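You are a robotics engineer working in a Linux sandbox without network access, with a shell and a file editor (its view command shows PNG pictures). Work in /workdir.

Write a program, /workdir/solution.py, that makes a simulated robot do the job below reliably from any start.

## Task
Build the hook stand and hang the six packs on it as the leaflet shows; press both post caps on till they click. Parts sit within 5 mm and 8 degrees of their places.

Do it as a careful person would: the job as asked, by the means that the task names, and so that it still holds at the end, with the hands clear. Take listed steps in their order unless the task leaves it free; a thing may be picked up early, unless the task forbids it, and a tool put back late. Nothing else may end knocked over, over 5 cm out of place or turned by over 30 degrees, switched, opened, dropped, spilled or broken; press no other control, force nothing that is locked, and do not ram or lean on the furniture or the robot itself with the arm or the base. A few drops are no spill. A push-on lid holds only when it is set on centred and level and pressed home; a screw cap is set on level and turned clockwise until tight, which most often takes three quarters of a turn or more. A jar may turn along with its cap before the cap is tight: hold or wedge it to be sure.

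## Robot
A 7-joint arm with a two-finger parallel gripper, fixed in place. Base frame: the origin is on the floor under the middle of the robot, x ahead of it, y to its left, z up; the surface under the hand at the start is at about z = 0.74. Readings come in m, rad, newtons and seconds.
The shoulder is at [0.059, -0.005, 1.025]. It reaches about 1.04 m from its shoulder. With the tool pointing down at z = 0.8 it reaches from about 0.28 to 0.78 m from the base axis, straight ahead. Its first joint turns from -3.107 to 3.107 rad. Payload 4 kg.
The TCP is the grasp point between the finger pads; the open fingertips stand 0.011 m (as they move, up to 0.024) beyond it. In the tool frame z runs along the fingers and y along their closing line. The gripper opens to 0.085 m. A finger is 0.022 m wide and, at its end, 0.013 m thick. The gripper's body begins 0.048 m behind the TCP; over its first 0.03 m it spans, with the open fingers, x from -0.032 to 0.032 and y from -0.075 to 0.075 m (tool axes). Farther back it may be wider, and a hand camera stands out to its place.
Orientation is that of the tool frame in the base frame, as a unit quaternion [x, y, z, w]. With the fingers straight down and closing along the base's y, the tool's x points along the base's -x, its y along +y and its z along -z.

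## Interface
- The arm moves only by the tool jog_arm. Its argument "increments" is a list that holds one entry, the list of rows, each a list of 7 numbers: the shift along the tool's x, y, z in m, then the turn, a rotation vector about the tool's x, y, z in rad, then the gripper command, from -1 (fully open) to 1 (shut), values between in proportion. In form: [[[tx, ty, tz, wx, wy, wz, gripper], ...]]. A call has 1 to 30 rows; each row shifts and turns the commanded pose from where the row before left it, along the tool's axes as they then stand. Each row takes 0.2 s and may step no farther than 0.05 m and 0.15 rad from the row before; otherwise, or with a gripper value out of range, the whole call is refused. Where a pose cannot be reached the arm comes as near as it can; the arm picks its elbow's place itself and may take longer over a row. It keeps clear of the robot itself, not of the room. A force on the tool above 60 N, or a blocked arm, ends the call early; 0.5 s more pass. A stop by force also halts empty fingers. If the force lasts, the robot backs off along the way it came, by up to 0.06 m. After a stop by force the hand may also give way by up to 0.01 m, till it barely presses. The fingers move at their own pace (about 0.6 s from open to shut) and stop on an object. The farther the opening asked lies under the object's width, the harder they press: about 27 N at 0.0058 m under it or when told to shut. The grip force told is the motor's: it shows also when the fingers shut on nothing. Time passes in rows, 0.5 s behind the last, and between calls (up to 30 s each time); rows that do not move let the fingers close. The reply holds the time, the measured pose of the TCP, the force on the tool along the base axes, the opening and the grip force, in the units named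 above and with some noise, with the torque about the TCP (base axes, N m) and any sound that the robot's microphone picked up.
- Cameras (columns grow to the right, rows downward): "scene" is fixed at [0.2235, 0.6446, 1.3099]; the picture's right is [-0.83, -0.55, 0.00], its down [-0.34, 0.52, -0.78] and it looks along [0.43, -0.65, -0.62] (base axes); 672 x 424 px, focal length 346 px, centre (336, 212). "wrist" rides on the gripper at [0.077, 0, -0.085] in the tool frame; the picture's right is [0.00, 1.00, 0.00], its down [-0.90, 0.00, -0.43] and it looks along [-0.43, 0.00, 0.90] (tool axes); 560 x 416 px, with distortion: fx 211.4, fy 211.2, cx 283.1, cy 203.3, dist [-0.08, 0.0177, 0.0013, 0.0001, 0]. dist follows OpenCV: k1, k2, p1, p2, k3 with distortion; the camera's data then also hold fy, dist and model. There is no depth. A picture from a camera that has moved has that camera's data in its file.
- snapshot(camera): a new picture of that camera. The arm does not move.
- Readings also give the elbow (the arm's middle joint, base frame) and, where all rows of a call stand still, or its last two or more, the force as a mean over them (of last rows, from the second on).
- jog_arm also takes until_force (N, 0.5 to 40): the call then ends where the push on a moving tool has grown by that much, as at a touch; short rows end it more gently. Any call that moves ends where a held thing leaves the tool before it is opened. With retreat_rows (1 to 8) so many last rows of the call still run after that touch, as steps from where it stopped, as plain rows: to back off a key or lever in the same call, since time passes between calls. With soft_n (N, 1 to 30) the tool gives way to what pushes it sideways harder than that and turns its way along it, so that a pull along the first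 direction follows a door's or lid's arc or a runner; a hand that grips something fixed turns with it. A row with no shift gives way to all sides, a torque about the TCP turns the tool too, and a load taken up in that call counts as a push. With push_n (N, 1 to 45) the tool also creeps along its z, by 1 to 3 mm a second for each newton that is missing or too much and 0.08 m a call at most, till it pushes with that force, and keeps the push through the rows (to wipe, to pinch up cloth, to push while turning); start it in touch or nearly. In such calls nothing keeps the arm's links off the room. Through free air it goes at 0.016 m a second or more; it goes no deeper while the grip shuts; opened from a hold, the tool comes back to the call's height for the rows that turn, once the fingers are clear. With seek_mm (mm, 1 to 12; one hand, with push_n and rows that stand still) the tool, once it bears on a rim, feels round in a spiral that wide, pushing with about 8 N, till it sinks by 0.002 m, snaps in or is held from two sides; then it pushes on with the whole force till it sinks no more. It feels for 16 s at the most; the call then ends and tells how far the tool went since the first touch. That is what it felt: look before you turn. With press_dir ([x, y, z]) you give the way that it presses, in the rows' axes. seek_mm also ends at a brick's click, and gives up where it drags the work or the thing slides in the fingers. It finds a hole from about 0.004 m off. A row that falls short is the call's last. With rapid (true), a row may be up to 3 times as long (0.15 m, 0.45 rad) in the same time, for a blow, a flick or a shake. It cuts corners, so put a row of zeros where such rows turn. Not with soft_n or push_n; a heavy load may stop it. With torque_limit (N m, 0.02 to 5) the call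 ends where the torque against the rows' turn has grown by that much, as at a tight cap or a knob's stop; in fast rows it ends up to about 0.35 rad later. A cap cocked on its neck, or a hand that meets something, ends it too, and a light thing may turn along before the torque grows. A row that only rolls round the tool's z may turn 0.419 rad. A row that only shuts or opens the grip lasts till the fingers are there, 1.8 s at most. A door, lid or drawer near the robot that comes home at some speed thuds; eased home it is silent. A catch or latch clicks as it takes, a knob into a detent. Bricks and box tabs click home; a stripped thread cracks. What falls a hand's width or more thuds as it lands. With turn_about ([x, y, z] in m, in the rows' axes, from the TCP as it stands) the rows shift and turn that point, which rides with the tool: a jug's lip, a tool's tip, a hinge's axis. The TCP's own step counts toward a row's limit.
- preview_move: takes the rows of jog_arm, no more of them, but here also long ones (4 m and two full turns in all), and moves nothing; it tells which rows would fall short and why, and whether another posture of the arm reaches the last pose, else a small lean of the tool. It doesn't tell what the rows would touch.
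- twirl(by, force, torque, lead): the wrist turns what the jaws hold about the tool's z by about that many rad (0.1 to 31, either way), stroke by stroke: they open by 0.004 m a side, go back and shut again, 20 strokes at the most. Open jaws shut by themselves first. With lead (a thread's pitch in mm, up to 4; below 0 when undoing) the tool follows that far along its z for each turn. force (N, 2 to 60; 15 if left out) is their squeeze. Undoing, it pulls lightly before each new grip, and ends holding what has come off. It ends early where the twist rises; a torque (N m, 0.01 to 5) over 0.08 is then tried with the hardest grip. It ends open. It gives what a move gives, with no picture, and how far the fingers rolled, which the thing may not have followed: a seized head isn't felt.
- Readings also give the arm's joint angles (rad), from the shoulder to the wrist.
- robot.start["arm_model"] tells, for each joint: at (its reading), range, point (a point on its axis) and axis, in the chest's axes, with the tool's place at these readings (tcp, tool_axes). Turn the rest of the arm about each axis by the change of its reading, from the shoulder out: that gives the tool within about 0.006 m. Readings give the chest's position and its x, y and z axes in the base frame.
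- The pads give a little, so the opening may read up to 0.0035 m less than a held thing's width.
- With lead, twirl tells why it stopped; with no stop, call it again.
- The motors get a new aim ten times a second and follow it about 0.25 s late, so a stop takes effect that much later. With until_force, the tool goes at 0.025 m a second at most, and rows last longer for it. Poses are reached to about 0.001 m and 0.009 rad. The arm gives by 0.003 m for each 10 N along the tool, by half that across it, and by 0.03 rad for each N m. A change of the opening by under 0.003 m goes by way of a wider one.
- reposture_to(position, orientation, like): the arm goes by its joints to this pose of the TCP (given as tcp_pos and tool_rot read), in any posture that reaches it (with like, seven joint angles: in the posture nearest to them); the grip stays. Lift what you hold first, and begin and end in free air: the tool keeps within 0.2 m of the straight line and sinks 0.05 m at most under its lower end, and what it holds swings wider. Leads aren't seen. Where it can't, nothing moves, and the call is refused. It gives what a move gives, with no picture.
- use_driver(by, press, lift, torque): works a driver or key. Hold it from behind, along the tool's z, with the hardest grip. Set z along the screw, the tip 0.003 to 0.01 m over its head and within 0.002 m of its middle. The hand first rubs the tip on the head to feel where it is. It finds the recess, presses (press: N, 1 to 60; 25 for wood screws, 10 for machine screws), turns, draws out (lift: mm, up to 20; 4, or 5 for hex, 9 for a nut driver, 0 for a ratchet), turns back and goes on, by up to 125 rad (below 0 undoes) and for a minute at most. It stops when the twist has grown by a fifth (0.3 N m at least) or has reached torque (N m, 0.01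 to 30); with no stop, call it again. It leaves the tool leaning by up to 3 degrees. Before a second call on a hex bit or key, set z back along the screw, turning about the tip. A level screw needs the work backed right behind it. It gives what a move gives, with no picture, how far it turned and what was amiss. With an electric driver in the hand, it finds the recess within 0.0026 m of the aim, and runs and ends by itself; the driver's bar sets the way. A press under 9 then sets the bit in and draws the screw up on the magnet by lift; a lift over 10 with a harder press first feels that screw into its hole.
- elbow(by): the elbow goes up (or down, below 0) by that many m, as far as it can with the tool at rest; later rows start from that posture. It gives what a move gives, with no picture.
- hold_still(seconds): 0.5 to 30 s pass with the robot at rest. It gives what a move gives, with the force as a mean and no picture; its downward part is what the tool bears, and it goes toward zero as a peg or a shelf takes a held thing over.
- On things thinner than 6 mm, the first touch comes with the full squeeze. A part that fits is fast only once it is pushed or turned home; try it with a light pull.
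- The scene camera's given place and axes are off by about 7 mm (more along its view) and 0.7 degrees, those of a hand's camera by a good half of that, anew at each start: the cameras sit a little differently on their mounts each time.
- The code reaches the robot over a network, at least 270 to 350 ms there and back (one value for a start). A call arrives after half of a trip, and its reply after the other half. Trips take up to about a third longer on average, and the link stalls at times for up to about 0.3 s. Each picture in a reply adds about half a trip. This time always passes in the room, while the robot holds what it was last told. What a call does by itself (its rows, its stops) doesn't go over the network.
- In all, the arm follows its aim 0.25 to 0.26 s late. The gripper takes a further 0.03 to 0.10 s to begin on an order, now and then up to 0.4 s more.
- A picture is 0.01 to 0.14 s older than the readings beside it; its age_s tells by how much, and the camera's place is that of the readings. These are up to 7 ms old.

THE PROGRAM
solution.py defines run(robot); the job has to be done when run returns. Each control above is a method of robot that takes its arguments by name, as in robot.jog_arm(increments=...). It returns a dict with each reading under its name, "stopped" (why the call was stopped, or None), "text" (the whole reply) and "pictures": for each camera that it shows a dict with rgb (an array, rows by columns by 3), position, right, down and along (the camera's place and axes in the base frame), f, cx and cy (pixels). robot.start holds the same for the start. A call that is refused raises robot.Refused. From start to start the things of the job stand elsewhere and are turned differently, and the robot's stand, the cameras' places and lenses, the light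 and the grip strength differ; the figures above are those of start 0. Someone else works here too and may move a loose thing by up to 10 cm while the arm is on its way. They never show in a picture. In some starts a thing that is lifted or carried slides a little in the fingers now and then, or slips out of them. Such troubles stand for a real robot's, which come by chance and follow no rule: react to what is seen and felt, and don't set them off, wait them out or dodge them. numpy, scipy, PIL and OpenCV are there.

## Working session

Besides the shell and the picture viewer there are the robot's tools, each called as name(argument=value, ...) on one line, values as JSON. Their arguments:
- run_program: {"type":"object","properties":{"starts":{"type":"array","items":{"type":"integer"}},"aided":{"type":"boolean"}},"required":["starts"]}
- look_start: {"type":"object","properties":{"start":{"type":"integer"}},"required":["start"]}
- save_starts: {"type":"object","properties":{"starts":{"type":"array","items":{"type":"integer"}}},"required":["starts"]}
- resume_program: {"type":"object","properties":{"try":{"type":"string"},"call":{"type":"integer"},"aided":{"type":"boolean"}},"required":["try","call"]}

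Start 0 reads:
time_s: 0.0
tcp_pos: [0.4672, 0.1337, 1.0938]
tool_rot: [0.0, 1.0, 0.001, 0.001]
contact_force: [-0.1, 0.8, -0.2]
ft_torque: [-0.01, -0.02, -0.03]
opening: 0.0847
finger_force: 0.0
joint angles: [-0.265, 0.4, -0.892, 1.356, 0.307, 1.527, 2.543]
elbow: [0.2083, -0.051, 1.4136]
chest position: [-0.0, 0.0, 1.0246]
chest axes: [[1.0, 0.0004, 0.0], [-0.0004, 1.0, 0.0], [0.0, 0.0, 1.0]]
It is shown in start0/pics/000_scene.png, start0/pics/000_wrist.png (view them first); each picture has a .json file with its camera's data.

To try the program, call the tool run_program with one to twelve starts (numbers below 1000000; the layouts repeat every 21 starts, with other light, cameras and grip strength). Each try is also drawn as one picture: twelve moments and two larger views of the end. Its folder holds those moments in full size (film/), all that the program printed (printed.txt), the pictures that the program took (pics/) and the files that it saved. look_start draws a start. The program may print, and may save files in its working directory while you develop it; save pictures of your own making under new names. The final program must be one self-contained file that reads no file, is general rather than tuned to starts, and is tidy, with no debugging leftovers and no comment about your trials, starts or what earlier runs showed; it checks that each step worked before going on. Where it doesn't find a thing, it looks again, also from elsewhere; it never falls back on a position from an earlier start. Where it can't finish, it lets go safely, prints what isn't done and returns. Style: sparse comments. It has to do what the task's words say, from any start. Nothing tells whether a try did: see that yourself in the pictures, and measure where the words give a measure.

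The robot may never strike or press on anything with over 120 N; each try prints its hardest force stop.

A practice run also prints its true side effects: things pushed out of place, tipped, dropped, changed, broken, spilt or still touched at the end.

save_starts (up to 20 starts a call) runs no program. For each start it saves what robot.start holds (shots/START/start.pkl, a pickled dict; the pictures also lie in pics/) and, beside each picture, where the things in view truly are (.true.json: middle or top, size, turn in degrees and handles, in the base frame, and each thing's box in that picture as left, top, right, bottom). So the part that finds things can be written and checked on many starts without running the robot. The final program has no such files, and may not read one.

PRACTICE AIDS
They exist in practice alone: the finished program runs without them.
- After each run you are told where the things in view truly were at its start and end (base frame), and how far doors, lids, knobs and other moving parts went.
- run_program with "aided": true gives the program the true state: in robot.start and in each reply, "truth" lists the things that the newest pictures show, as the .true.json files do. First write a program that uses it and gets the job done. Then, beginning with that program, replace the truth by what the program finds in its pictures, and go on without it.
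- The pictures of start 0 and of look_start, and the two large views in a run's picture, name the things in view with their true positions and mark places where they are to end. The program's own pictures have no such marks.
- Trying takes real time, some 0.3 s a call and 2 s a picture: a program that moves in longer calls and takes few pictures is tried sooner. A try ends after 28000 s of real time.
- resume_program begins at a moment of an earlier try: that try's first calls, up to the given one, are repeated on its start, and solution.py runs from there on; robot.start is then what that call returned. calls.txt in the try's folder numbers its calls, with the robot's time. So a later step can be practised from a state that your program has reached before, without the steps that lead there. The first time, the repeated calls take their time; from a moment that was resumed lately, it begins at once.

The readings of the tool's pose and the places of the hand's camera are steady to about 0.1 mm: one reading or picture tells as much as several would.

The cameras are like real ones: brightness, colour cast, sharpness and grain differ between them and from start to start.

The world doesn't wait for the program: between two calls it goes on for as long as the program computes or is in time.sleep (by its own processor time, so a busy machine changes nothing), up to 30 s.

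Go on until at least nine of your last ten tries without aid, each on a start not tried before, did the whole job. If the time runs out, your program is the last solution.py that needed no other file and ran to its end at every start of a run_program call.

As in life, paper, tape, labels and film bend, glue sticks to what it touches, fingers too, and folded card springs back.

```bash
cd /workdir; ls -laR . | head -50; cat start0/pics/*.json; nproc; free -g; python3 -c "import cv2, scipy, numpy; print(cv2.__version__, scipy.__version__, numpy.__version__)"; python3 --version
```

```text
.:
total 16
drwxr-xr-x  4 agent agent 4096 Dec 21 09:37 .
drwxr-xr-x 22 root  root  4096 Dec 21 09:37 ..
drwxr-xr-x  2 agent agent 4096 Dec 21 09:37 pics
drwxr-xr-x  3 agent agent 4096 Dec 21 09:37 start0

./pics:
total 8
drwxr-xr-x 2 agent agent 4096 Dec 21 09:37 .
drwxr-xr-x 4 agent agent 4096 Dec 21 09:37 ..

./start0:
total 12
drwxr-xr-x 3 agent agent 4096 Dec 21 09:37 .
drwxr-xr-x 4 agent agent 4096 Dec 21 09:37 ..
drwxr-xr-x 2 agent agent 4096 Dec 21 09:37 pics

./start0/pics:
total 704
drwxr-xr-x 2 agent agent   4096 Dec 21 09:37 .
drwxr-xr-x 3 agent agent   4096 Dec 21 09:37 ..
-rw-r--r-- 1 agent agent    198 Jan  1  1970 000_scene.json
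-rw-r--r-- 1 agent agent 399110 Jan  1  1970 000_scene.png
-rw-r--r-- 1 agent agent    270 Jan  1  1970 000_wrist.json
-rw-r--r-- 1 agent agent 302473 Jan  1  1970 000_wrist.png
{"position": [0.2235, 0.6446, 1.3099], "right": [-0.8331, -0.5531, 0.0], "down": [-0.345, 0.5197, -0.7816], "along": [0.4323, -0.6512, -0.6238], "f": 346.3, "cx": 336.0, "cy": 212.0, "age_s": 0.075}{"position": [0.3916, 0.1337, 1.1785], "right": [0.0001, 1.0, 0.001], "down": [0.9024, -0.0005, 0.4311], "along": [0.4311, 0.0009, -0.9024], "f": 211.4, "cx": 283.1, "cy": 203.3, "fy": 211.2, "dist": [-0.08, 0.0177, 0.0013, 0.0001, 0], "model": "radial", "age_s": 0.076}2
               total        used        free      shared  buff/cache   available
Mem:               3           0           3           0           0           3
Swap:              0           0           0
4.12.0 1.16.1 2.3.5
Python 3.13.15
```

View /workdir/start0/pics/000_scene.png

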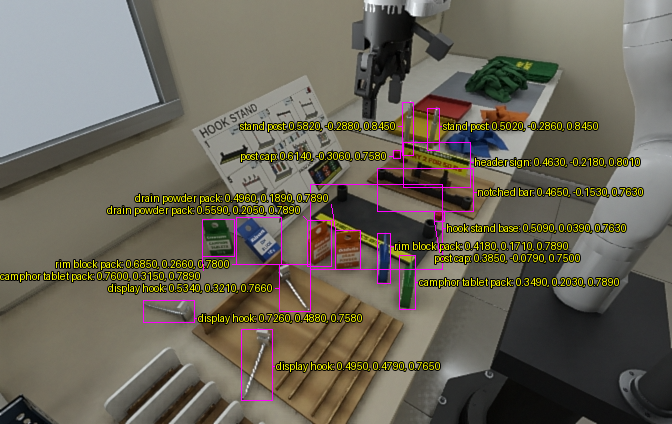

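View /workdir/start0/pics/000_wrist.png

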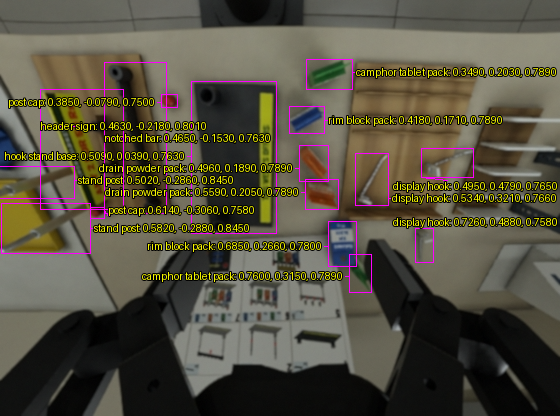

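save_starts(starts=[0,1,2,3,4,5,6,7,8,9,10,11,12,13,14,15,16,17,18,19])

```text
shots/0: start.pkl, pics/000_scene.true.json, pics/000_wrist.true.json
shots/1: start.pkl, pics/000_scene.true.json, pics/000_wrist.true.json
shots/2: start.pkl, pics/000_scene.true.json, pics/000_wrist.true.json
shots/3: start.pkl, pics/000_scene.true.json, pics/000_wrist.true.json
shots/4: start.pkl, pics/000_scene.true.json, pics/000_wrist.true.json
shots/5: start.pkl, pics/000_scene.true.json, pics/000_wrist.true.json
shots/6: start.pkl, pics/000_scene.true.json, pics/000_wrist.true.json
shots/7: start.pkl, pics/000_scene.true.json, pics/000_wrist.true.json
shots/8: start.pkl, pics/000_scene.true.json, pics/000_wrist.true.json
shots/9: start.pkl, pics/000_scene.true.json, pics/000_wrist.true.json
shots/10: start.pkl, pics/000_scene.true.json, pics/000_wrist.true.json
shots/11: start.pkl, pics/000_scene.true.json, pics/000_wrist.true.json
shots/12: start.pkl, pics/000_scene.true.json, pics/000_wrist.true.json
shots/13: start.pkl, pics/000_scene.true.json, pics/000_wrist.true.json
shots/14: start.pkl, pics/000_scene.true.json, pics/000_wrist.true.json
shots/15: start.pkl, pics/000_scene.true.json, pics/000_wrist.true.json
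shots/16: start.pkl, pics/000_scene.true.json, pics/000_wrist.true.json
shots/17: start.pkl, pics/000_scene.true.json, pics/000_wrist.true.json
shots/18: start.pkl, pics/000_scene.true.json, pics/000_wrist.true.json
shots/19: start.pkl, pics/000_scene.true.json, pics/000_wrist.true.json
```

save_starts(starts=[20,21,22,42])

```text
shots/20: start.pkl, pics/000_scene.true.json, pics/000_wrist.true.json
shots/21: start.pkl, pics/000_scene.true.json, pics/000_wrist.true.json
shots/22: start.pkl, pics/000_scene.true.json, pics/000_wrist.true.json
shots/42: start.pkl, pics/000_scene.true.json, pics/000_wrist.true.json
```

```bash
cd /workdir; ls -R shots/0; cat shots/0/pics/000_scene.true.json; echo; python3 -c "
import pickle
s=pickle.load(open('shots/0/start.pkl','rb'))
for k,v in s.items():
    if k=='pictures':
        for c,p in v.items(): print(c,{a:(b if a!='rgb' else b.shape) for a,b in p.items()})
    else: print(k,v)
"
```

```text
shots/0:
pics
start.pkl

shots/0/pics:
000_scene.json
000_scene.png
000_scene.true.json
000_wrist.json
000_wrist.png
000_wrist.true.json
{"time_s": 0.0, "things": [{"name": "hook stand base", "centre": [0.509, 0.039, 0.763], "size": [0.3, 0.15, 0.046], "yaw": 177.0, "tilt": 0, "foot_top_z": [0.74, 0.786], "box": [310, 184, 442, 269]}, {"name": "notched bar", "centre": [0.465, -0.153, 0.763], "size": [0.28, 0.023, 0.03], "yaw": -1.0, "tilt": 0, "foot_top_z": [0.748, 0.778], "box": [377, 168, 473, 211]}, {"name": "stand post", "centre": [0.502, -0.286, 0.845], "size": [0.016, 0.016, 0.194], "yaw": -91.0, "tilt": 0, "foot_top_z": [0.748, 0.942], "box": [427, 108, 439, 150]}, {"name": "stand post", "centre": [0.582, -0.288, 0.845], "size": [0.016, 0.016, 0.194], "yaw": -91.0, "tilt": 0, "foot_top_z": [0.748, 0.942], "box": [402, 102, 413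, 155]}, {"name": "display hook", "centre": [0.726, 0.488, 0.758], "size": [0.019, 0.108, 0.041], "yaw": 107.0, "tilt": 4, "foot_top_z": [0.734, 0.782], "box": [143, 300, 194, 322]}, {"name": "rim block pack", "centre": [0.685, 0.266, 0.78], "size": [0.05, 0.02, 0.098], "yaw": 92.0, "tilt": 48, "foot_top_z": [0.74, 0.821], "box": [236, 217, 281, 264]}, {"name": "rim block pack", "centre": [0.418, 0.171, 0.789], "size": [0.05, 0.02, 0.098], "yaw": 119.0, "tilt": 0, "foot_top_z": [0.74, 0.838], "box": [377, 233, 390, 283]}, {"name": "display hook", "centre": [0.495, 0.479, 0.765], "size": [0.019, 0.108, 0.041], "yaw": -158.0, "tilt": 5, "foot_top_z": [0.74, 0.79], "box": [241, 329, 272, 400]}, {"name": "drain powder pack", "centre": [0.559, 0.205, 0.789], "size": [0.05, 0.02, 0.098], "yaw": 77.0, "tilt": 0, "foot_top_z": [0.74, 0.838], "box": [307, 220, 331, 266]}, {"name": "drain powder pack", "centre": [0.496, 0.189, 0.789], "size": [0.05, 0.02, 0.098], "yaw": -137.0, "tilt": 0, "foot_top_z": [0.74, 0.838], "box": [335, 230, 360, 269]}, {"name": "display hook", "centre": [0.534, 0.321, 0.766], "size": [0.019, 0.108, 0.041], "yaw": -112.0, "tilt": 4, "foot_top_z": [0.742, 0.79], "box": [279, 264, 310, 311]}, {"name": "camphor tablet pack", "centre": [0.349, 0.203, 0.789], "size": [0.05, 0.02, 0.098], "yaw": 110.0, "tilt": 0, "foot_top_z": [0.74, 0.838], "box": [399, 255, 415, 309]}, {"name": "camphor tablet pack", "centre": [0.76, 0.315, 0.789], "size": [0.05, 0.02, 0.098], "yaw": -140.0, "tilt": 0, "foot_top_z": [0.74, 0.838], "box": [202, 219, 234, 256]}, {"name": "header sign", "centre": [0.463, -0.218, 0.801], "size": [0.19, 0.013, 0.097], "yaw": -1.0, "tilt": 0, "foot_top_z": [0.753, 0.85], "box": [403, 142, 470, 187]}, {"name": "post cap", "centre": [0.614, -0.306,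 0.758], "size": [0.022, 0.022, 0.02], "yaw": 6.0, "tilt": 0, "foot_top_z": [0.748, 0.768], "box": [393, 150, 400, 158]}, {"name": "post cap", "centre": [0.385, -0.079, 0.75], "size": [0.022, 0.022, 0.02], "yaw": 172.0, "tilt": 0, "foot_top_z": [0.74, 0.76], "box": [434, 211, 444, 221]}]}
stopped None
text time_s: 0.0
tcp_pos: [0.4672, 0.1337, 1.0938]
tool_rot: [0.0, 1.0, 0.001, 0.001]
contact_force: [-0.1, 0.8, -0.2]
ft_torque: [-0.01, -0.02, -0.03]
opening: 0.0847
finger_force: 0.0
joint angles: [-0.265, 0.4, -0.892, 1.356, 0.307, 1.527, 2.543]
elbow: [0.2083, -0.051, 1.4136]
chest position: [-0.0, 0.0, 1.0246]
chest axes: [[1.0, 0.0004, 0.0], [-0.0004, 1.0, 0.0], [0.0, 0.0, 1.0]]
time_s 0.0
tcp_pos [0.4672, 0.1337, 1.0938]
tool_rot [0.0, 1.0, 0.001, 0.001]
contact_force [-0.1, 0.8, -0.2]
ft_torque [-0.01, -0.02, -0.03]
opening 0.0847
finger_force 0.0
joint angles [-0.265, 0.4, -0.892, 1.356, 0.307, 1.527, 2.543]
elbow [0.2083, -0.051, 1.4136]
chest position [-0.0, 0.0, 1.0246]
chest axes [[1.0, 0.0004, 0.0], [-0.0004, 1.0, 0.0], [0.0, 0.0, 1.0]]
scene {'position': array([0.2235, 0.6446, 1.3099]), 'right': array([-0.8331, -0.5531,  0.    ]), 'down': array([-0.345 ,  0.5197, -0.7816]), 'along': array([ 0.4323, -0.6512, -0.6238]), 'f': 346.3, 'cx': 336.0, 'cy': 212.0, 'age_s': 0.075, 'rgb': (424, 672, 3)}
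wrist {'position': array([0.3916, 0.1337, 1.1785]), 'right': array([1.e-04, 1.e+00, 1.e-03]), 'down': array([ 9.024e-01, -5.000e-04,  4.311e-01]), 'along': array([ 4.311e-01,  9.000e-04, -9.024e-01]), 'f': 211.4, 'cx': 283.1, 'cy': 203.3, 'fy': 211.2, 'dist': array([-0.08  ,  0.0177,  0.0013,  0.0001,  0.    ]), 'model': 'radial', 'age_s': 0.076, 'rgb': (416, 560, 3)}
arm_model {'at': [-0.26529, 0.39898, -0.89169, 1.35542, 0.30718, 1.52769, 2.54207], 'range': [[-3.05433, 3.05433], [-2.19911, 2.19911], [-3.05433, 3.05433], [0.03491, 2.53073], [-3.05433, 3.05433], [-2.04204, 2.04204], [-3.05433, 3.05433]], 'point': [[0.06, 0.0, -0.1284], [0.0586, -0.0052, 0.0], [0.1358, -0.0328, 0.1939], [0.2113, -0.0491, 0.3896], [0.3799, 0.0734, 0.3829], [0.4672, 0.1332, 0.3785], [0.4673, 0.1335, 0.211]], 'axis': [[0.0, 0.0, 1.0], [0.2621, 0.965, 0.0], [-0.375, 0.1018, -0.9214], [-0.5272, 0.7941, 0.3023], [-0.825, -0.5636, 0.0416], [-0.564, 0.8257, 0.0001], [-0.0012, -0.001, 1.0]], 'slides': [False, False, False, False, False, False, False], 'tcp': [0.4675, 0.1337, 0.069], 'tool_axes': [[-1.0, 0.0002, -0.0012], [0.0002, 1.0, 0.001], [0.0012, 0.001, -1.0]]}
```

```bash
cd /workdir; mkdir -p tmp; cat > tmp/mont.py <<'E'
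import sys, cv2, numpy as np
def mont(files, cols, out, scale=1.0):
    ims=[cv2.imread(f) for f in files]
    ims=[cv2.resize(i,None,fx=scale,fy=scale,interpolation=cv2.INTER_CUBIC if scale>1 else cv2.INTER_AREA) for i in ims]
    h=max(i.shape[0] for i in ims); w=max(i.shape[1] for i in ims)
    rows=(len(ims)+cols-1)//cols
    M=np.zeros((rows*h,cols*w,3),np.uint8)
    for k,i in enumerate(ims):
        r,c=divmod(k,cols); M[r*h:r*h+i.shape[0],c*w:c*w+i.shape[1]]=i
        cv2.putText(M,files[k][-28:],(c*w+3,r*h+12),0,0.4,(0,255,255),1)
    cv2.imwrite(out,M)
if __name__=='__main__':
    mont(sys.argv[4:],int(sys.argv[2]),sys.argv[1],float(sys.argv[3]))
E
python3 tmp/mont.py tmp/a.png 3 1 shots/{0,1,2,3,4,5,6,7,8}/pics/000_scene.png
python3 tmp/mont.py tmp/b.png 3 1 shots/{0,1,2,3,4,5,6,7,8}/pics/000_wrist.png
python3 -c "
import cv2
i=cv2.imread('shots/0/pics/000_scene.png'); cv2.imwrite('tmp/c.png',cv2.resize(i[60:420,130:500],None,fx=4,fy=4,interpolation=cv2.INTER_CUBIC))"
```

```text
(no output)
```

View /workdir/tmp/a.png

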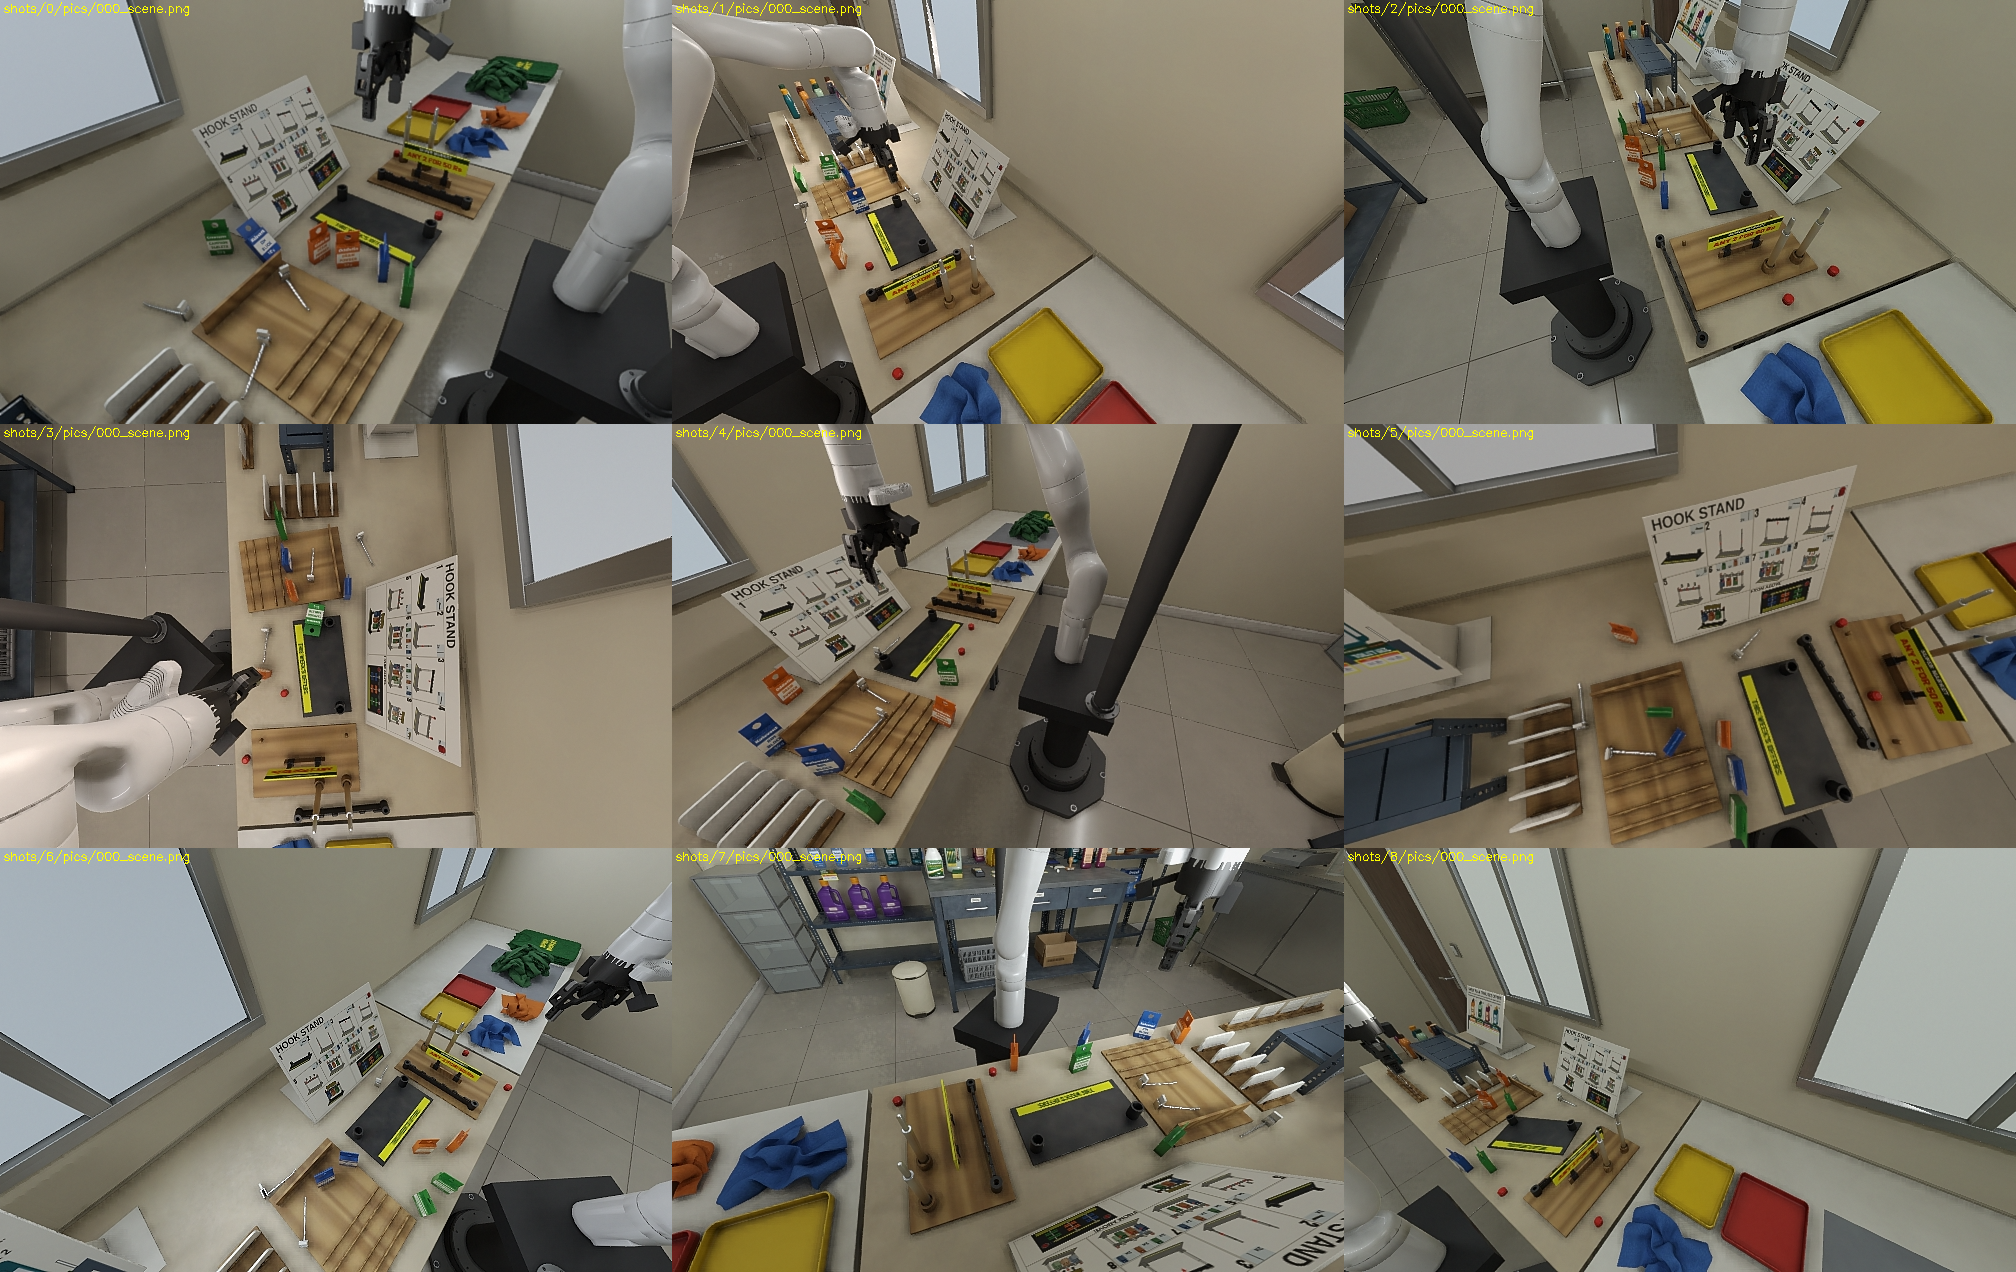

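View /workdir/tmp/c.png

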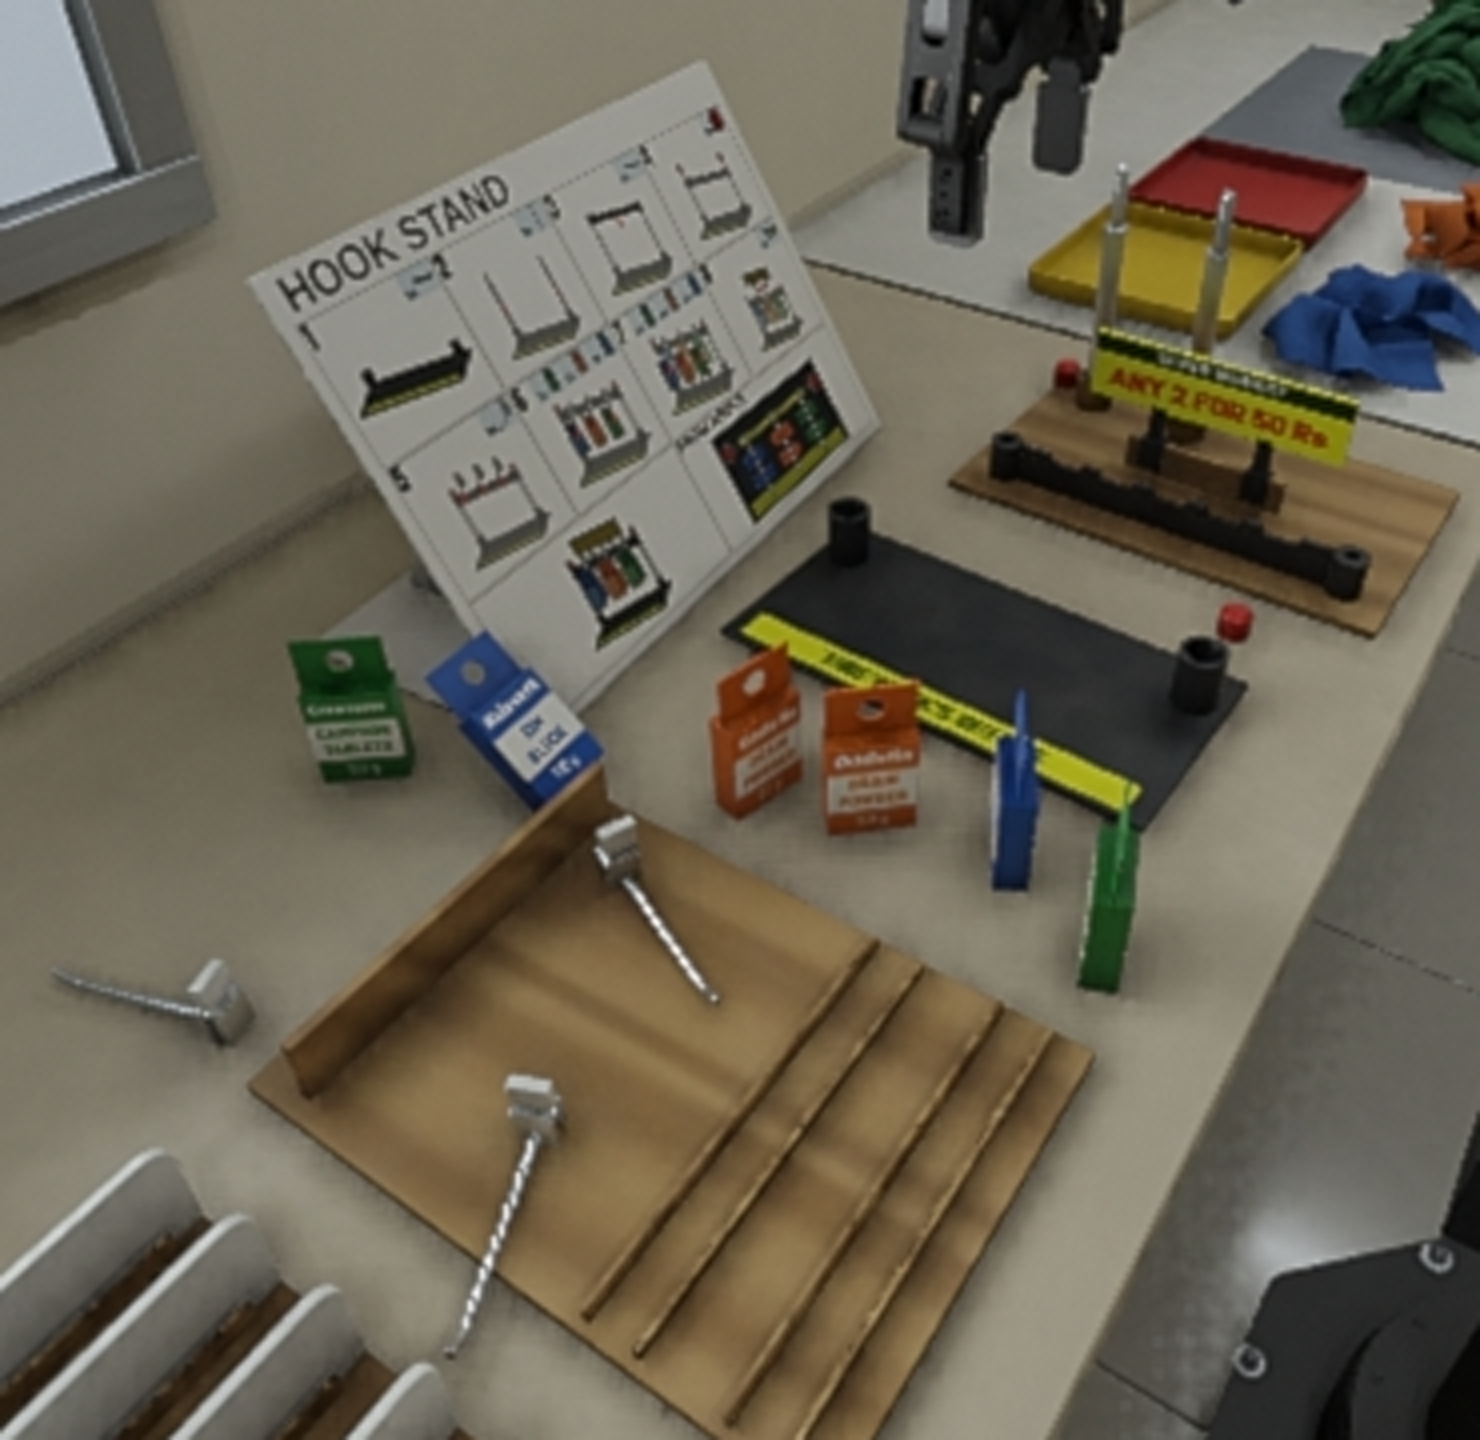

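```bash
cd /workdir; python3 tmp/mont.py tmp/a.png 3 1 shots/{9,10,11,12,13,14,15,16,17,18,19,20}/pics/000_scene.png
cat > tmp/tt.py <<'E'
import json,sys,pickle
for s in list(range(21))+[21,22,42]:
    th={}
    for c in ('scene','wrist'):
        for t in json.load(open(f'shots/{s}/pics/000_{c}.true.json'))['things']:
            th[(t['name'],tuple(t['centre']))]=t
    st=pickle.load(open(f'shots/{s}/start.pkl','rb'))
    print('==',s,len(th),'tcp',st['tcp_pos'],'chest',st['chest position'], 'sh',st['arm_model']['point'][1])
    print('  '+'; '.join(f"{k[0].split()[0 if 'pack' in k[0] else -1][:4]} {int(t['centre'][0]*1000)},{int(t['centre'][1]*1000)},{int(t['centre'][2]*1000)} y{int(t['yaw'])}"+(f" T{t['tilt']}" if t['tilt']>0 else '') for k,t in sorted(th.items())))
E
python3 tmp/tt.py
```

```text
== 0 16 tcp [0.4672, 0.1337, 1.0938] chest [-0.0, 0.0, 1.0246] sh [0.0586, -0.0052, 0.0]
  camp 349,203,789 y110; camp 760,315,789 y-140; hook 495,479,765 y-158 T5; hook 534,321,766 y-112 T4; hook 726,488,758 y107 T4; drai 496,189,789 y-137; drai 559,205,789 y77; sign 463,-218,801 y-1; base 509,39,763 y177; bar 465,-153,763 y-1; cap 385,-79,750 y172; cap 614,-306,758 y6; rim 418,171,789 y119; rim 685,266,780 y92 T48; post 502,-286,845 y-91; post 582,-288,845 y-91
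== 1 16 tcp [0.537, 0.0827, 1.0014] chest [-0.0, -0.0001, 1.0248] sh [0.0581, -0.005, 0.0]
  camp 306,556,789 y80; camp 419,576,789 y-24 T25; hook 271,396,746 y-99 T90; hook 631,268,761 y-176 T1; hook 635,554,761 y110 T9; drai 330,86,789 y-111; drai 333,195,789 y154; sign 490,-168,801 y-3; base 520,111,763 y-93; bar 494,-103,763 y-3; cap 347,-320,750 y168; cap 390,19,750 y179; rim 452,296,789 y180; rim 461,470,797 y96; post 526,-237,845 y-93; post 606,-242,845 y-93
== 2 16 tcp [0.4699, -0.137, 1.023] chest [0.0, 0.0, 1.0248] sh [0.0614, -0.0052, 0.0]
  camp 308,415,789 y-85; camp 396,191,789 y78; hook 398,357,772 y-139 T3; hook 480,331,766 y-174 T4; hook 706,402,746 y132 T90; drai 315,251,789 y147; drai 327,112,789 y132; sign 485,-210,801 y0; base 550,70,763 y-95; bar 307,-247,755 y-87; cap 528,-358,750 y116; cap 672,-334,750 y-31; rim 355,20,789 y73; rim 400,486,797 y-90; post 525,-277,845 y-90; post 605,-277,845 y-90
== 3 16 tcp [0.3358, 0.3143, 1.0361] chest [-0.0001, 0.0, 1.0249] sh [0.0639, -0.0037, 0.0]
  camp 33,675,794 y143 T18; camp 301,526,759 y-148 T80; hook 180,651,766 y-141 T4; hook 240,367,758 y35 T4; hook 276,799,758 y68 T4; drai 198,545,797 y-32; drai 291,301,789 y31; sign 562,194,801 y45; base 412,436,763 y-41; bar 742,158,755 y47; cap 383,298,750 y37; cap 429,76,750 y11; rim 123,603,797 y136; rim 317,660,797 y131; post 638,175,845 y-45; post 694,232,845 y-45
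== 4 16 tcp [0.4606, 0.2434, 1.0743] chest [-0.0001, -0.0001, 1.0248] sh [0.0616, -0.0051, 0.0]
  camp 343,574,789 y176; camp 364,241,789 y17; hook 461,449,766 y175 T4; hook 522,355,766 y-99 T4; hook 627,177,758 y0 T4; drai 305,357,794 y180 T14; drai 741,430,789 y-88; sign 495,-166,801 y1; base 530,125,763 y-90; bar 494,-101,763 y1; cap 389,117,750 y109; cap 418,-12,750 y9; rim 479,540,797 y32; rim 633,541,797 y-99; post 536,-233,845 y-89; post 616,-232,845 y-89
== 5 16 tcp [0.4193, 0.1888, 1.0898] chest [0.0, 0.0, 1.0249] sh [0.0604, -0.0054, 0.0]
  camp 127,465,789 y25; camp 212,690,797 y-61; hook 109,702,766 y27 T4; hook 132,865,758 y135 T4; hook 467,587,758 y76 T4; drai 244,552,789 y28; drai 324,864,789 y106; sign 558,245,801 y39; base 328,421,763 y-137; bar 461,368,755 y51; cap 491,280,758 y-10; cap 634,400,758 y164; rim 179,636,797 y-6; rim 192,499,789 y-144; post 631,218,845 y-51; post 693,269,845 y-51
== 6 16 tcp [0.4534, 0.0766, 1.0972] chest [-0.0, -0.0001, 1.0248] sh [0.0571, -0.0045, 0.0]
  camp 120,433,789 y14; camp 163,363,789 y53; hook 101,739,766 y91 T4; hook 202,816,750 y-56 T90; hook 540,461,758 y57 T4; drai 261,391,789 y88; drai 271,290,789 y129; sign 527,230,801 y45; base 377,461,763 y-46; bar 481,276,763 y45; cap 460,21,750 y-128; cap 626,109,750 y-13; rim 192,685,797 y-68; rim 235,617,797 y-101; post 602,211,845 y-45; post 659,267,845 y-45
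== 7 16 tcp [0.436, -0.0693, 1.083] chest [-0.0, -0.0001, 1.0249] sh [0.0619, -0.005, 0.0]
  camp 339,-109,789 y50; camp 580,-254,793 y63 T10; hook 547,-69,766 y124 T4; hook 599,-126,766 y114 T4; hook 769,-96,758 y-39 T4; drai 170,-183,789 y118; drai 578,170,789 y110; sign 159,-456,801 y-45; base 388,-265,763 y-133; bar 205,-410,763 y-45; cap -29,-442,750 y86; cap 133,-241,750 y71; rim 323,-30,789 y89; rim 478,129,789 y6; post 140,-532,845 y-135; post 197,-588,845 y-135
== 8 16 tcp [0.2742, 0.3692, 1.0915] chest [0.0, -0.0001, 1.0249] sh [0.0647, -0.0027, 0.0]
  camp 280,132,789 y-98; camp 475,345,797 y71; hook 401,564,758 y-93 T4; hook 592,471,765 y8 T4; hook 616,163,758 y5 T4; drai 426,433,797 y-69; drai 544,538,797 y-90; sign 435,-160,801 y0; base 440,121,763 y-67; bar 435,-95,763 y0; cap 255,6,750 y-48; cap 345,-316,750 y113; rim 237,207,789 y97; rim 687,400,789 y56; post 475,-227,845 y-90; post 555,-227,845 y-90
== 9 16 tcp [0.4322, 0.1568, 1.0513] chest [-0.0001, -0.0, 1.0247] sh [0.0583, -0.0051, 0.0]
  camp 290,487,789 y82; camp 391,557,797 y-96; hook 571,434,766 y149 T4; hook 677,634,758 y164 T4; hook 685,482,758 y-11 T4; drai 314,631,789 y132; drai 469,471,797 y-48; sign 472,-112,801 y-1; base 548,154,763 y-91; bar 383,149,755 y-110; cap 465,-172,758 y-21; cap 735,-84,750 y-75; rim 324,331,789 y-99; rim 539,520,797 y178; post 511,-180,845 y-91; post 591,-182,845 y-91
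== 10 16 tcp [0.4159, 0.2923, 1.0792] chest [-0.0, 0.0001, 1.0247] sh [0.0632, -0.0043, 0.0]
  camp 356,502,789 y-72; camp 560,230,797 y126; hook 434,268,761 y-68 T78; hook 580,319,766 y-1 T4; hook 739,313,758 y-5 T4; drai 337,302,789 y96; drai 637,20,789 y113; sign 535,-260,801 y0; base 457,9,763 y95; bar 535,-195,763 y0; cap 470,-401,750 y-148; cap 651,-90,750 y-172; rim 531,374,797 y-97; rim 646,158,789 y70; post 575,-327,845 y-90; post 655,-327,845 y-90
== 11 16 tcp [0.5324, 0.2468, 1.0013] chest [-0.0, -0.0001, 1.0247] sh [0.0612, -0.0052, 0.0]
  camp 409,176,789 y99; camp 724,615,789 y24; hook 591,477,766 y71 T4; hook 713,440,762 y-138 T2; hook 748,540,758 y75 T4; drai 351,436,789 y96; drai 627,396,797 y110; sign 554,-165,801 y-4; base 605,129,763 y-93; bar 559,-100,763 y-4; cap 378,87,750 y20; cap 436,-322,750 y16; rim 466,197,789 y-109; rim 715,346,794 y3 T14; post 589,-235,845 y-94; post 669,-241,845 y-94
== 12 16 tcp [0.2713, 0.3838, 1.0421] chest [0.0001, 0.0, 1.0247] sh [0.0647, -0.0026, 0.0]
  camp 347,444,797 y86; camp 422,317,797 y-157; hook 249,450,758 y-174 T4; hook 536,471,766 y122 T4; hook 662,384,758 y72 T4; drai 275,41,789 y121; drai 329,162,789 y110; sign 435,-210,801 y0; base 519,65,763 y-77; bar 435,-145,763 y0; cap 295,-80,750 y-35; cap 680,-217,750 y-158; rim 289,535,789 y-177; rim 358,100,789 y12; post 475,-277,845 y-90; post 555,-277,845 y-90
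== 13 16 tcp [0.4635, -0.0257, 1.074] chest [0.0001, 0.0001, 1.0248] sh [0.0645, 0.003, 0.0]
  camp 365,88,789 y114; camp 525,476,797 y119; hook 283,192,758 y-99 T4; hook 288,296,746 y-77 T90; hook 502,547,766 y-113 T4; drai 251,451,789 y89; drai 696,536,789 y-50; sign 444,-112,801 y1; base 505,180,763 y-88; bar 463,-22,763 y174; cap 365,-212,758 y-154; cap 464,-254,750 y-147; rim 420,613,793 y134 T13; rim 705,425,789 y-158; post 484,-178,845 y-89; post 564,-178,845 y-89
== 14 16 tcp [0.421, 0.1716, 1.0428] chest [-0.0002, 0.0, 1.0249] sh [0.0597, -0.0054, 0.0]
  camp 355,291,789 y98; camp 749,516,750 y-69 T90; hook 455,306,762 y82 T83; hook 566,247,750 y32 T90; hook 717,374,762 y-58 T2; drai 348,393,789 y-2; drai 396,551,789 y168; sign 548,-208,801 y0; base 555,56,763 y164; bar 529,-358,755 y169; cap 359,-120,750 y2; cap 572,-165,758 y72; rim 444,383,797 y83; rim 529,352,797 y174; post 588,-275,845 y-90; post 668,-275,845 y-90
== 15 16 tcp [0.4559, 0.2598, 1.0399] chest [-0.0003, 0.0001, 1.0249] sh [0.062, -0.005, 0.0]
  camp 437,260,789 y-93; camp 613,394,797 y-67; hook 582,545,766 y105 T4; hook 749,467,758 y173 T4; hook 777,567,758 y55 T4; drai 319,431,750 y31 T90; drai 477,171,789 y6; sign 535,-110,801 y0; base 615,187,763 y-98; bar 385,-34,763 y101; cap 531,-184,758 y-92; cap 715,-128,750 y146; rim 439,637,779 y-25 T50; rim 543,424,797 y-157; post 575,-177,845 y-90; post 655,-177,845 y-90
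== 16 16 tcp [0.4305, 0.2257, 1.067] chest [-0.0001, -0.0001, 1.0247] sh [0.061, -0.0053, 0.0]
  camp 340,116,789 y132; camp 346,195,789 y25; hook 488,459,765 y180 T4; hook 610,430,758 y-1 T4; hook 619,217,746 y93 T90; drai 258,410,789 y87; drai 285,595,789 y176; sign 429,-211,801 y-3; base 473,77,763 y-92; bar 433,-146,763 y-3; cap 294,-55,750 y-143; cap 717,-265,750 y-20; rim 324,58,789 y170; rim 439,453,797 y-82; post 466,-280,845 y-93; post 546,-284,845 y-93
== 17 16 tcp [0.207, 0.393, 1.0966] chest [0.0001, -0.0, 1.0248] sh [0.065, -0.0018, 0.0]
  camp 32,457,789 y171; camp 367,313,789 y-106; hook -11,642,758 y137 T4; hook 112,694,766 y108 T4; hook 172,572,755 y-93 T93; drai 213,483,789 y-149; drai 213,664,797 y-128; sign 562,194,801 y45; base 286,402,763 y-134; bar 516,240,763 y45; cap 348,176,750 y131; cap 778,256,750 y-172; rim 158,616,797 y98; rim 306,744,781 y128 T46; post 638,175,845 y-45; post 694,232,845 y-45
== 18 16 tcp [0.4484, -0.1017, 1.0488] chest [0.0001, 0.0, 1.0248] sh [0.0615, -0.0052, 0.0]
  camp 274,239,789 y143; camp 309,606,756 y-30 T83; hook 386,352,773 y-49 T5; hook 398,524,752 y59 T104; hook 603,164,758 y1 T4; drai 342,196,789 y50; drai 529,393,797 y-3; sign 435,-160,801 y0; base 470,136,763 y-92; bar 490,-49,755 y0; cap 265,54,750 y77; cap 483,-124,758 y122; rim 244,336,793 y-22 T10; rim 727,509,789 y-92; post 475,-227,845 y-90; post 555,-227,845 y-90
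== 19 16 tcp [0.4929, -0.0188, 1.0054] chest [-0.0001, -0.0001, 1.0249] sh [0.0638, -0.0038, 0.0]
  camp 328,329,789 y-117; camp 639,418,797 y110; hook 381,525,772 y-95 T1; hook 664,645,750 y-111 T91; hook 734,525,758 y65 T4; drai 403,289,789 y-105; drai 476,465,797 y16; sign 488,-61,801 y-2; base 546,219,763 y-96; bar 491,3,763 y-2; cap 315,112,750 y-175; cap 378,-209,750 y177; rim 327,715,789 y-7; rim 476,570,797 y80; post 525,-130,845 y-92; post 605,-133,845 y-92
== 20 16 tcp [0.4568, -0.0537, 1.0902] chest [-0.0001, 0.0, 1.0247] sh [0.0646, 0.0027, 0.0]
  camp 296,609,789 y110; camp 334,252,789 y25; hook 309,342,772 y-179 T13; hook 488,460,766 y86 T4; hook 626,451,758 y-6 T4; drai 261,261,789 y122; drai 336,129,789 y49; sign 426,-163,801 y-3; base 506,128,763 y-99; bar 430,-98,763 y-3; cap 600,-271,751 y99 T90; cap 622,-182,750 y11; rim 256,442,794 y-180 T15; rim 449,385,797 y70; post 463,-232,845 y-93; post 543,-236,845 y-93
== 21 16 tcp [0.4343, -0.1502, 1.0929] chest [0.0, -0.0, 1.0248] sh [0.0599, -0.0054, 0.0]
  camp 349,203,789 y110; camp 760,315,789 y-140; hook 495,479,765 y-158 T5; hook 534,321,766 y-112 T4; hook 726,488,758 y107 T4; drai 496,189,789 y-137; drai 559,205,789 y77; sign 463,-218,801 y-1; base 509,39,763 y177; bar 465,-153,763 y-1; cap 385,-79,750 y172; cap 614,-306,758 y6; rim 418,171,789 y119; rim 685,266,780 y92 T48; post 502,-286,845 y-91; post 582,-288,845 y-91
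== 22 16 tcp [0.2354, 0.3556, 1.0682] chest [0.0002, -0.0001, 1.0249] sh [0.0648, -0.0025, 0.0]
  camp 306,556,789 y80; camp 419,576,789 y-24 T25; hook 271,396,746 y-99 T90; hook 631,268,761 y-176 T1; hook 635,554,761 y110 T9; drai 330,86,789 y-111; drai 333,195,789 y154; sign 490,-168,801 y-3; base 520,111,763 y-93; bar 494,-103,763 y-3; cap 347,-320,750 y168; cap 390,19,750 y179; rim 452,296,789 y180; rim 461,470,797 y96; post 526,-237,845 y-93; post 606,-242,845 y-93
== 42 16 tcp [0.481, -0.1985, 1.0606] chest [0.0002, 0.0001, 1.0249] sh [0.0601, -0.0054, 0.0]
  camp 349,203,789 y110; camp 760,315,789 y-140; hook 495,479,765 y-158 T5; hook 534,321,766 y-112 T4; hook 726,488,758 y107 T4; drai 496,189,789 y-137; drai 559,205,789 y77; sign 463,-218,801 y-1; base 509,39,763 y177; bar 465,-153,763 y-1; cap 385,-79,750 y172; cap 614,-306,758 y6; rim 418,171,789 y119; rim 685,266,780 y92 T48; post 502,-286,845 y-91; post 582,-288,845 y-91
```

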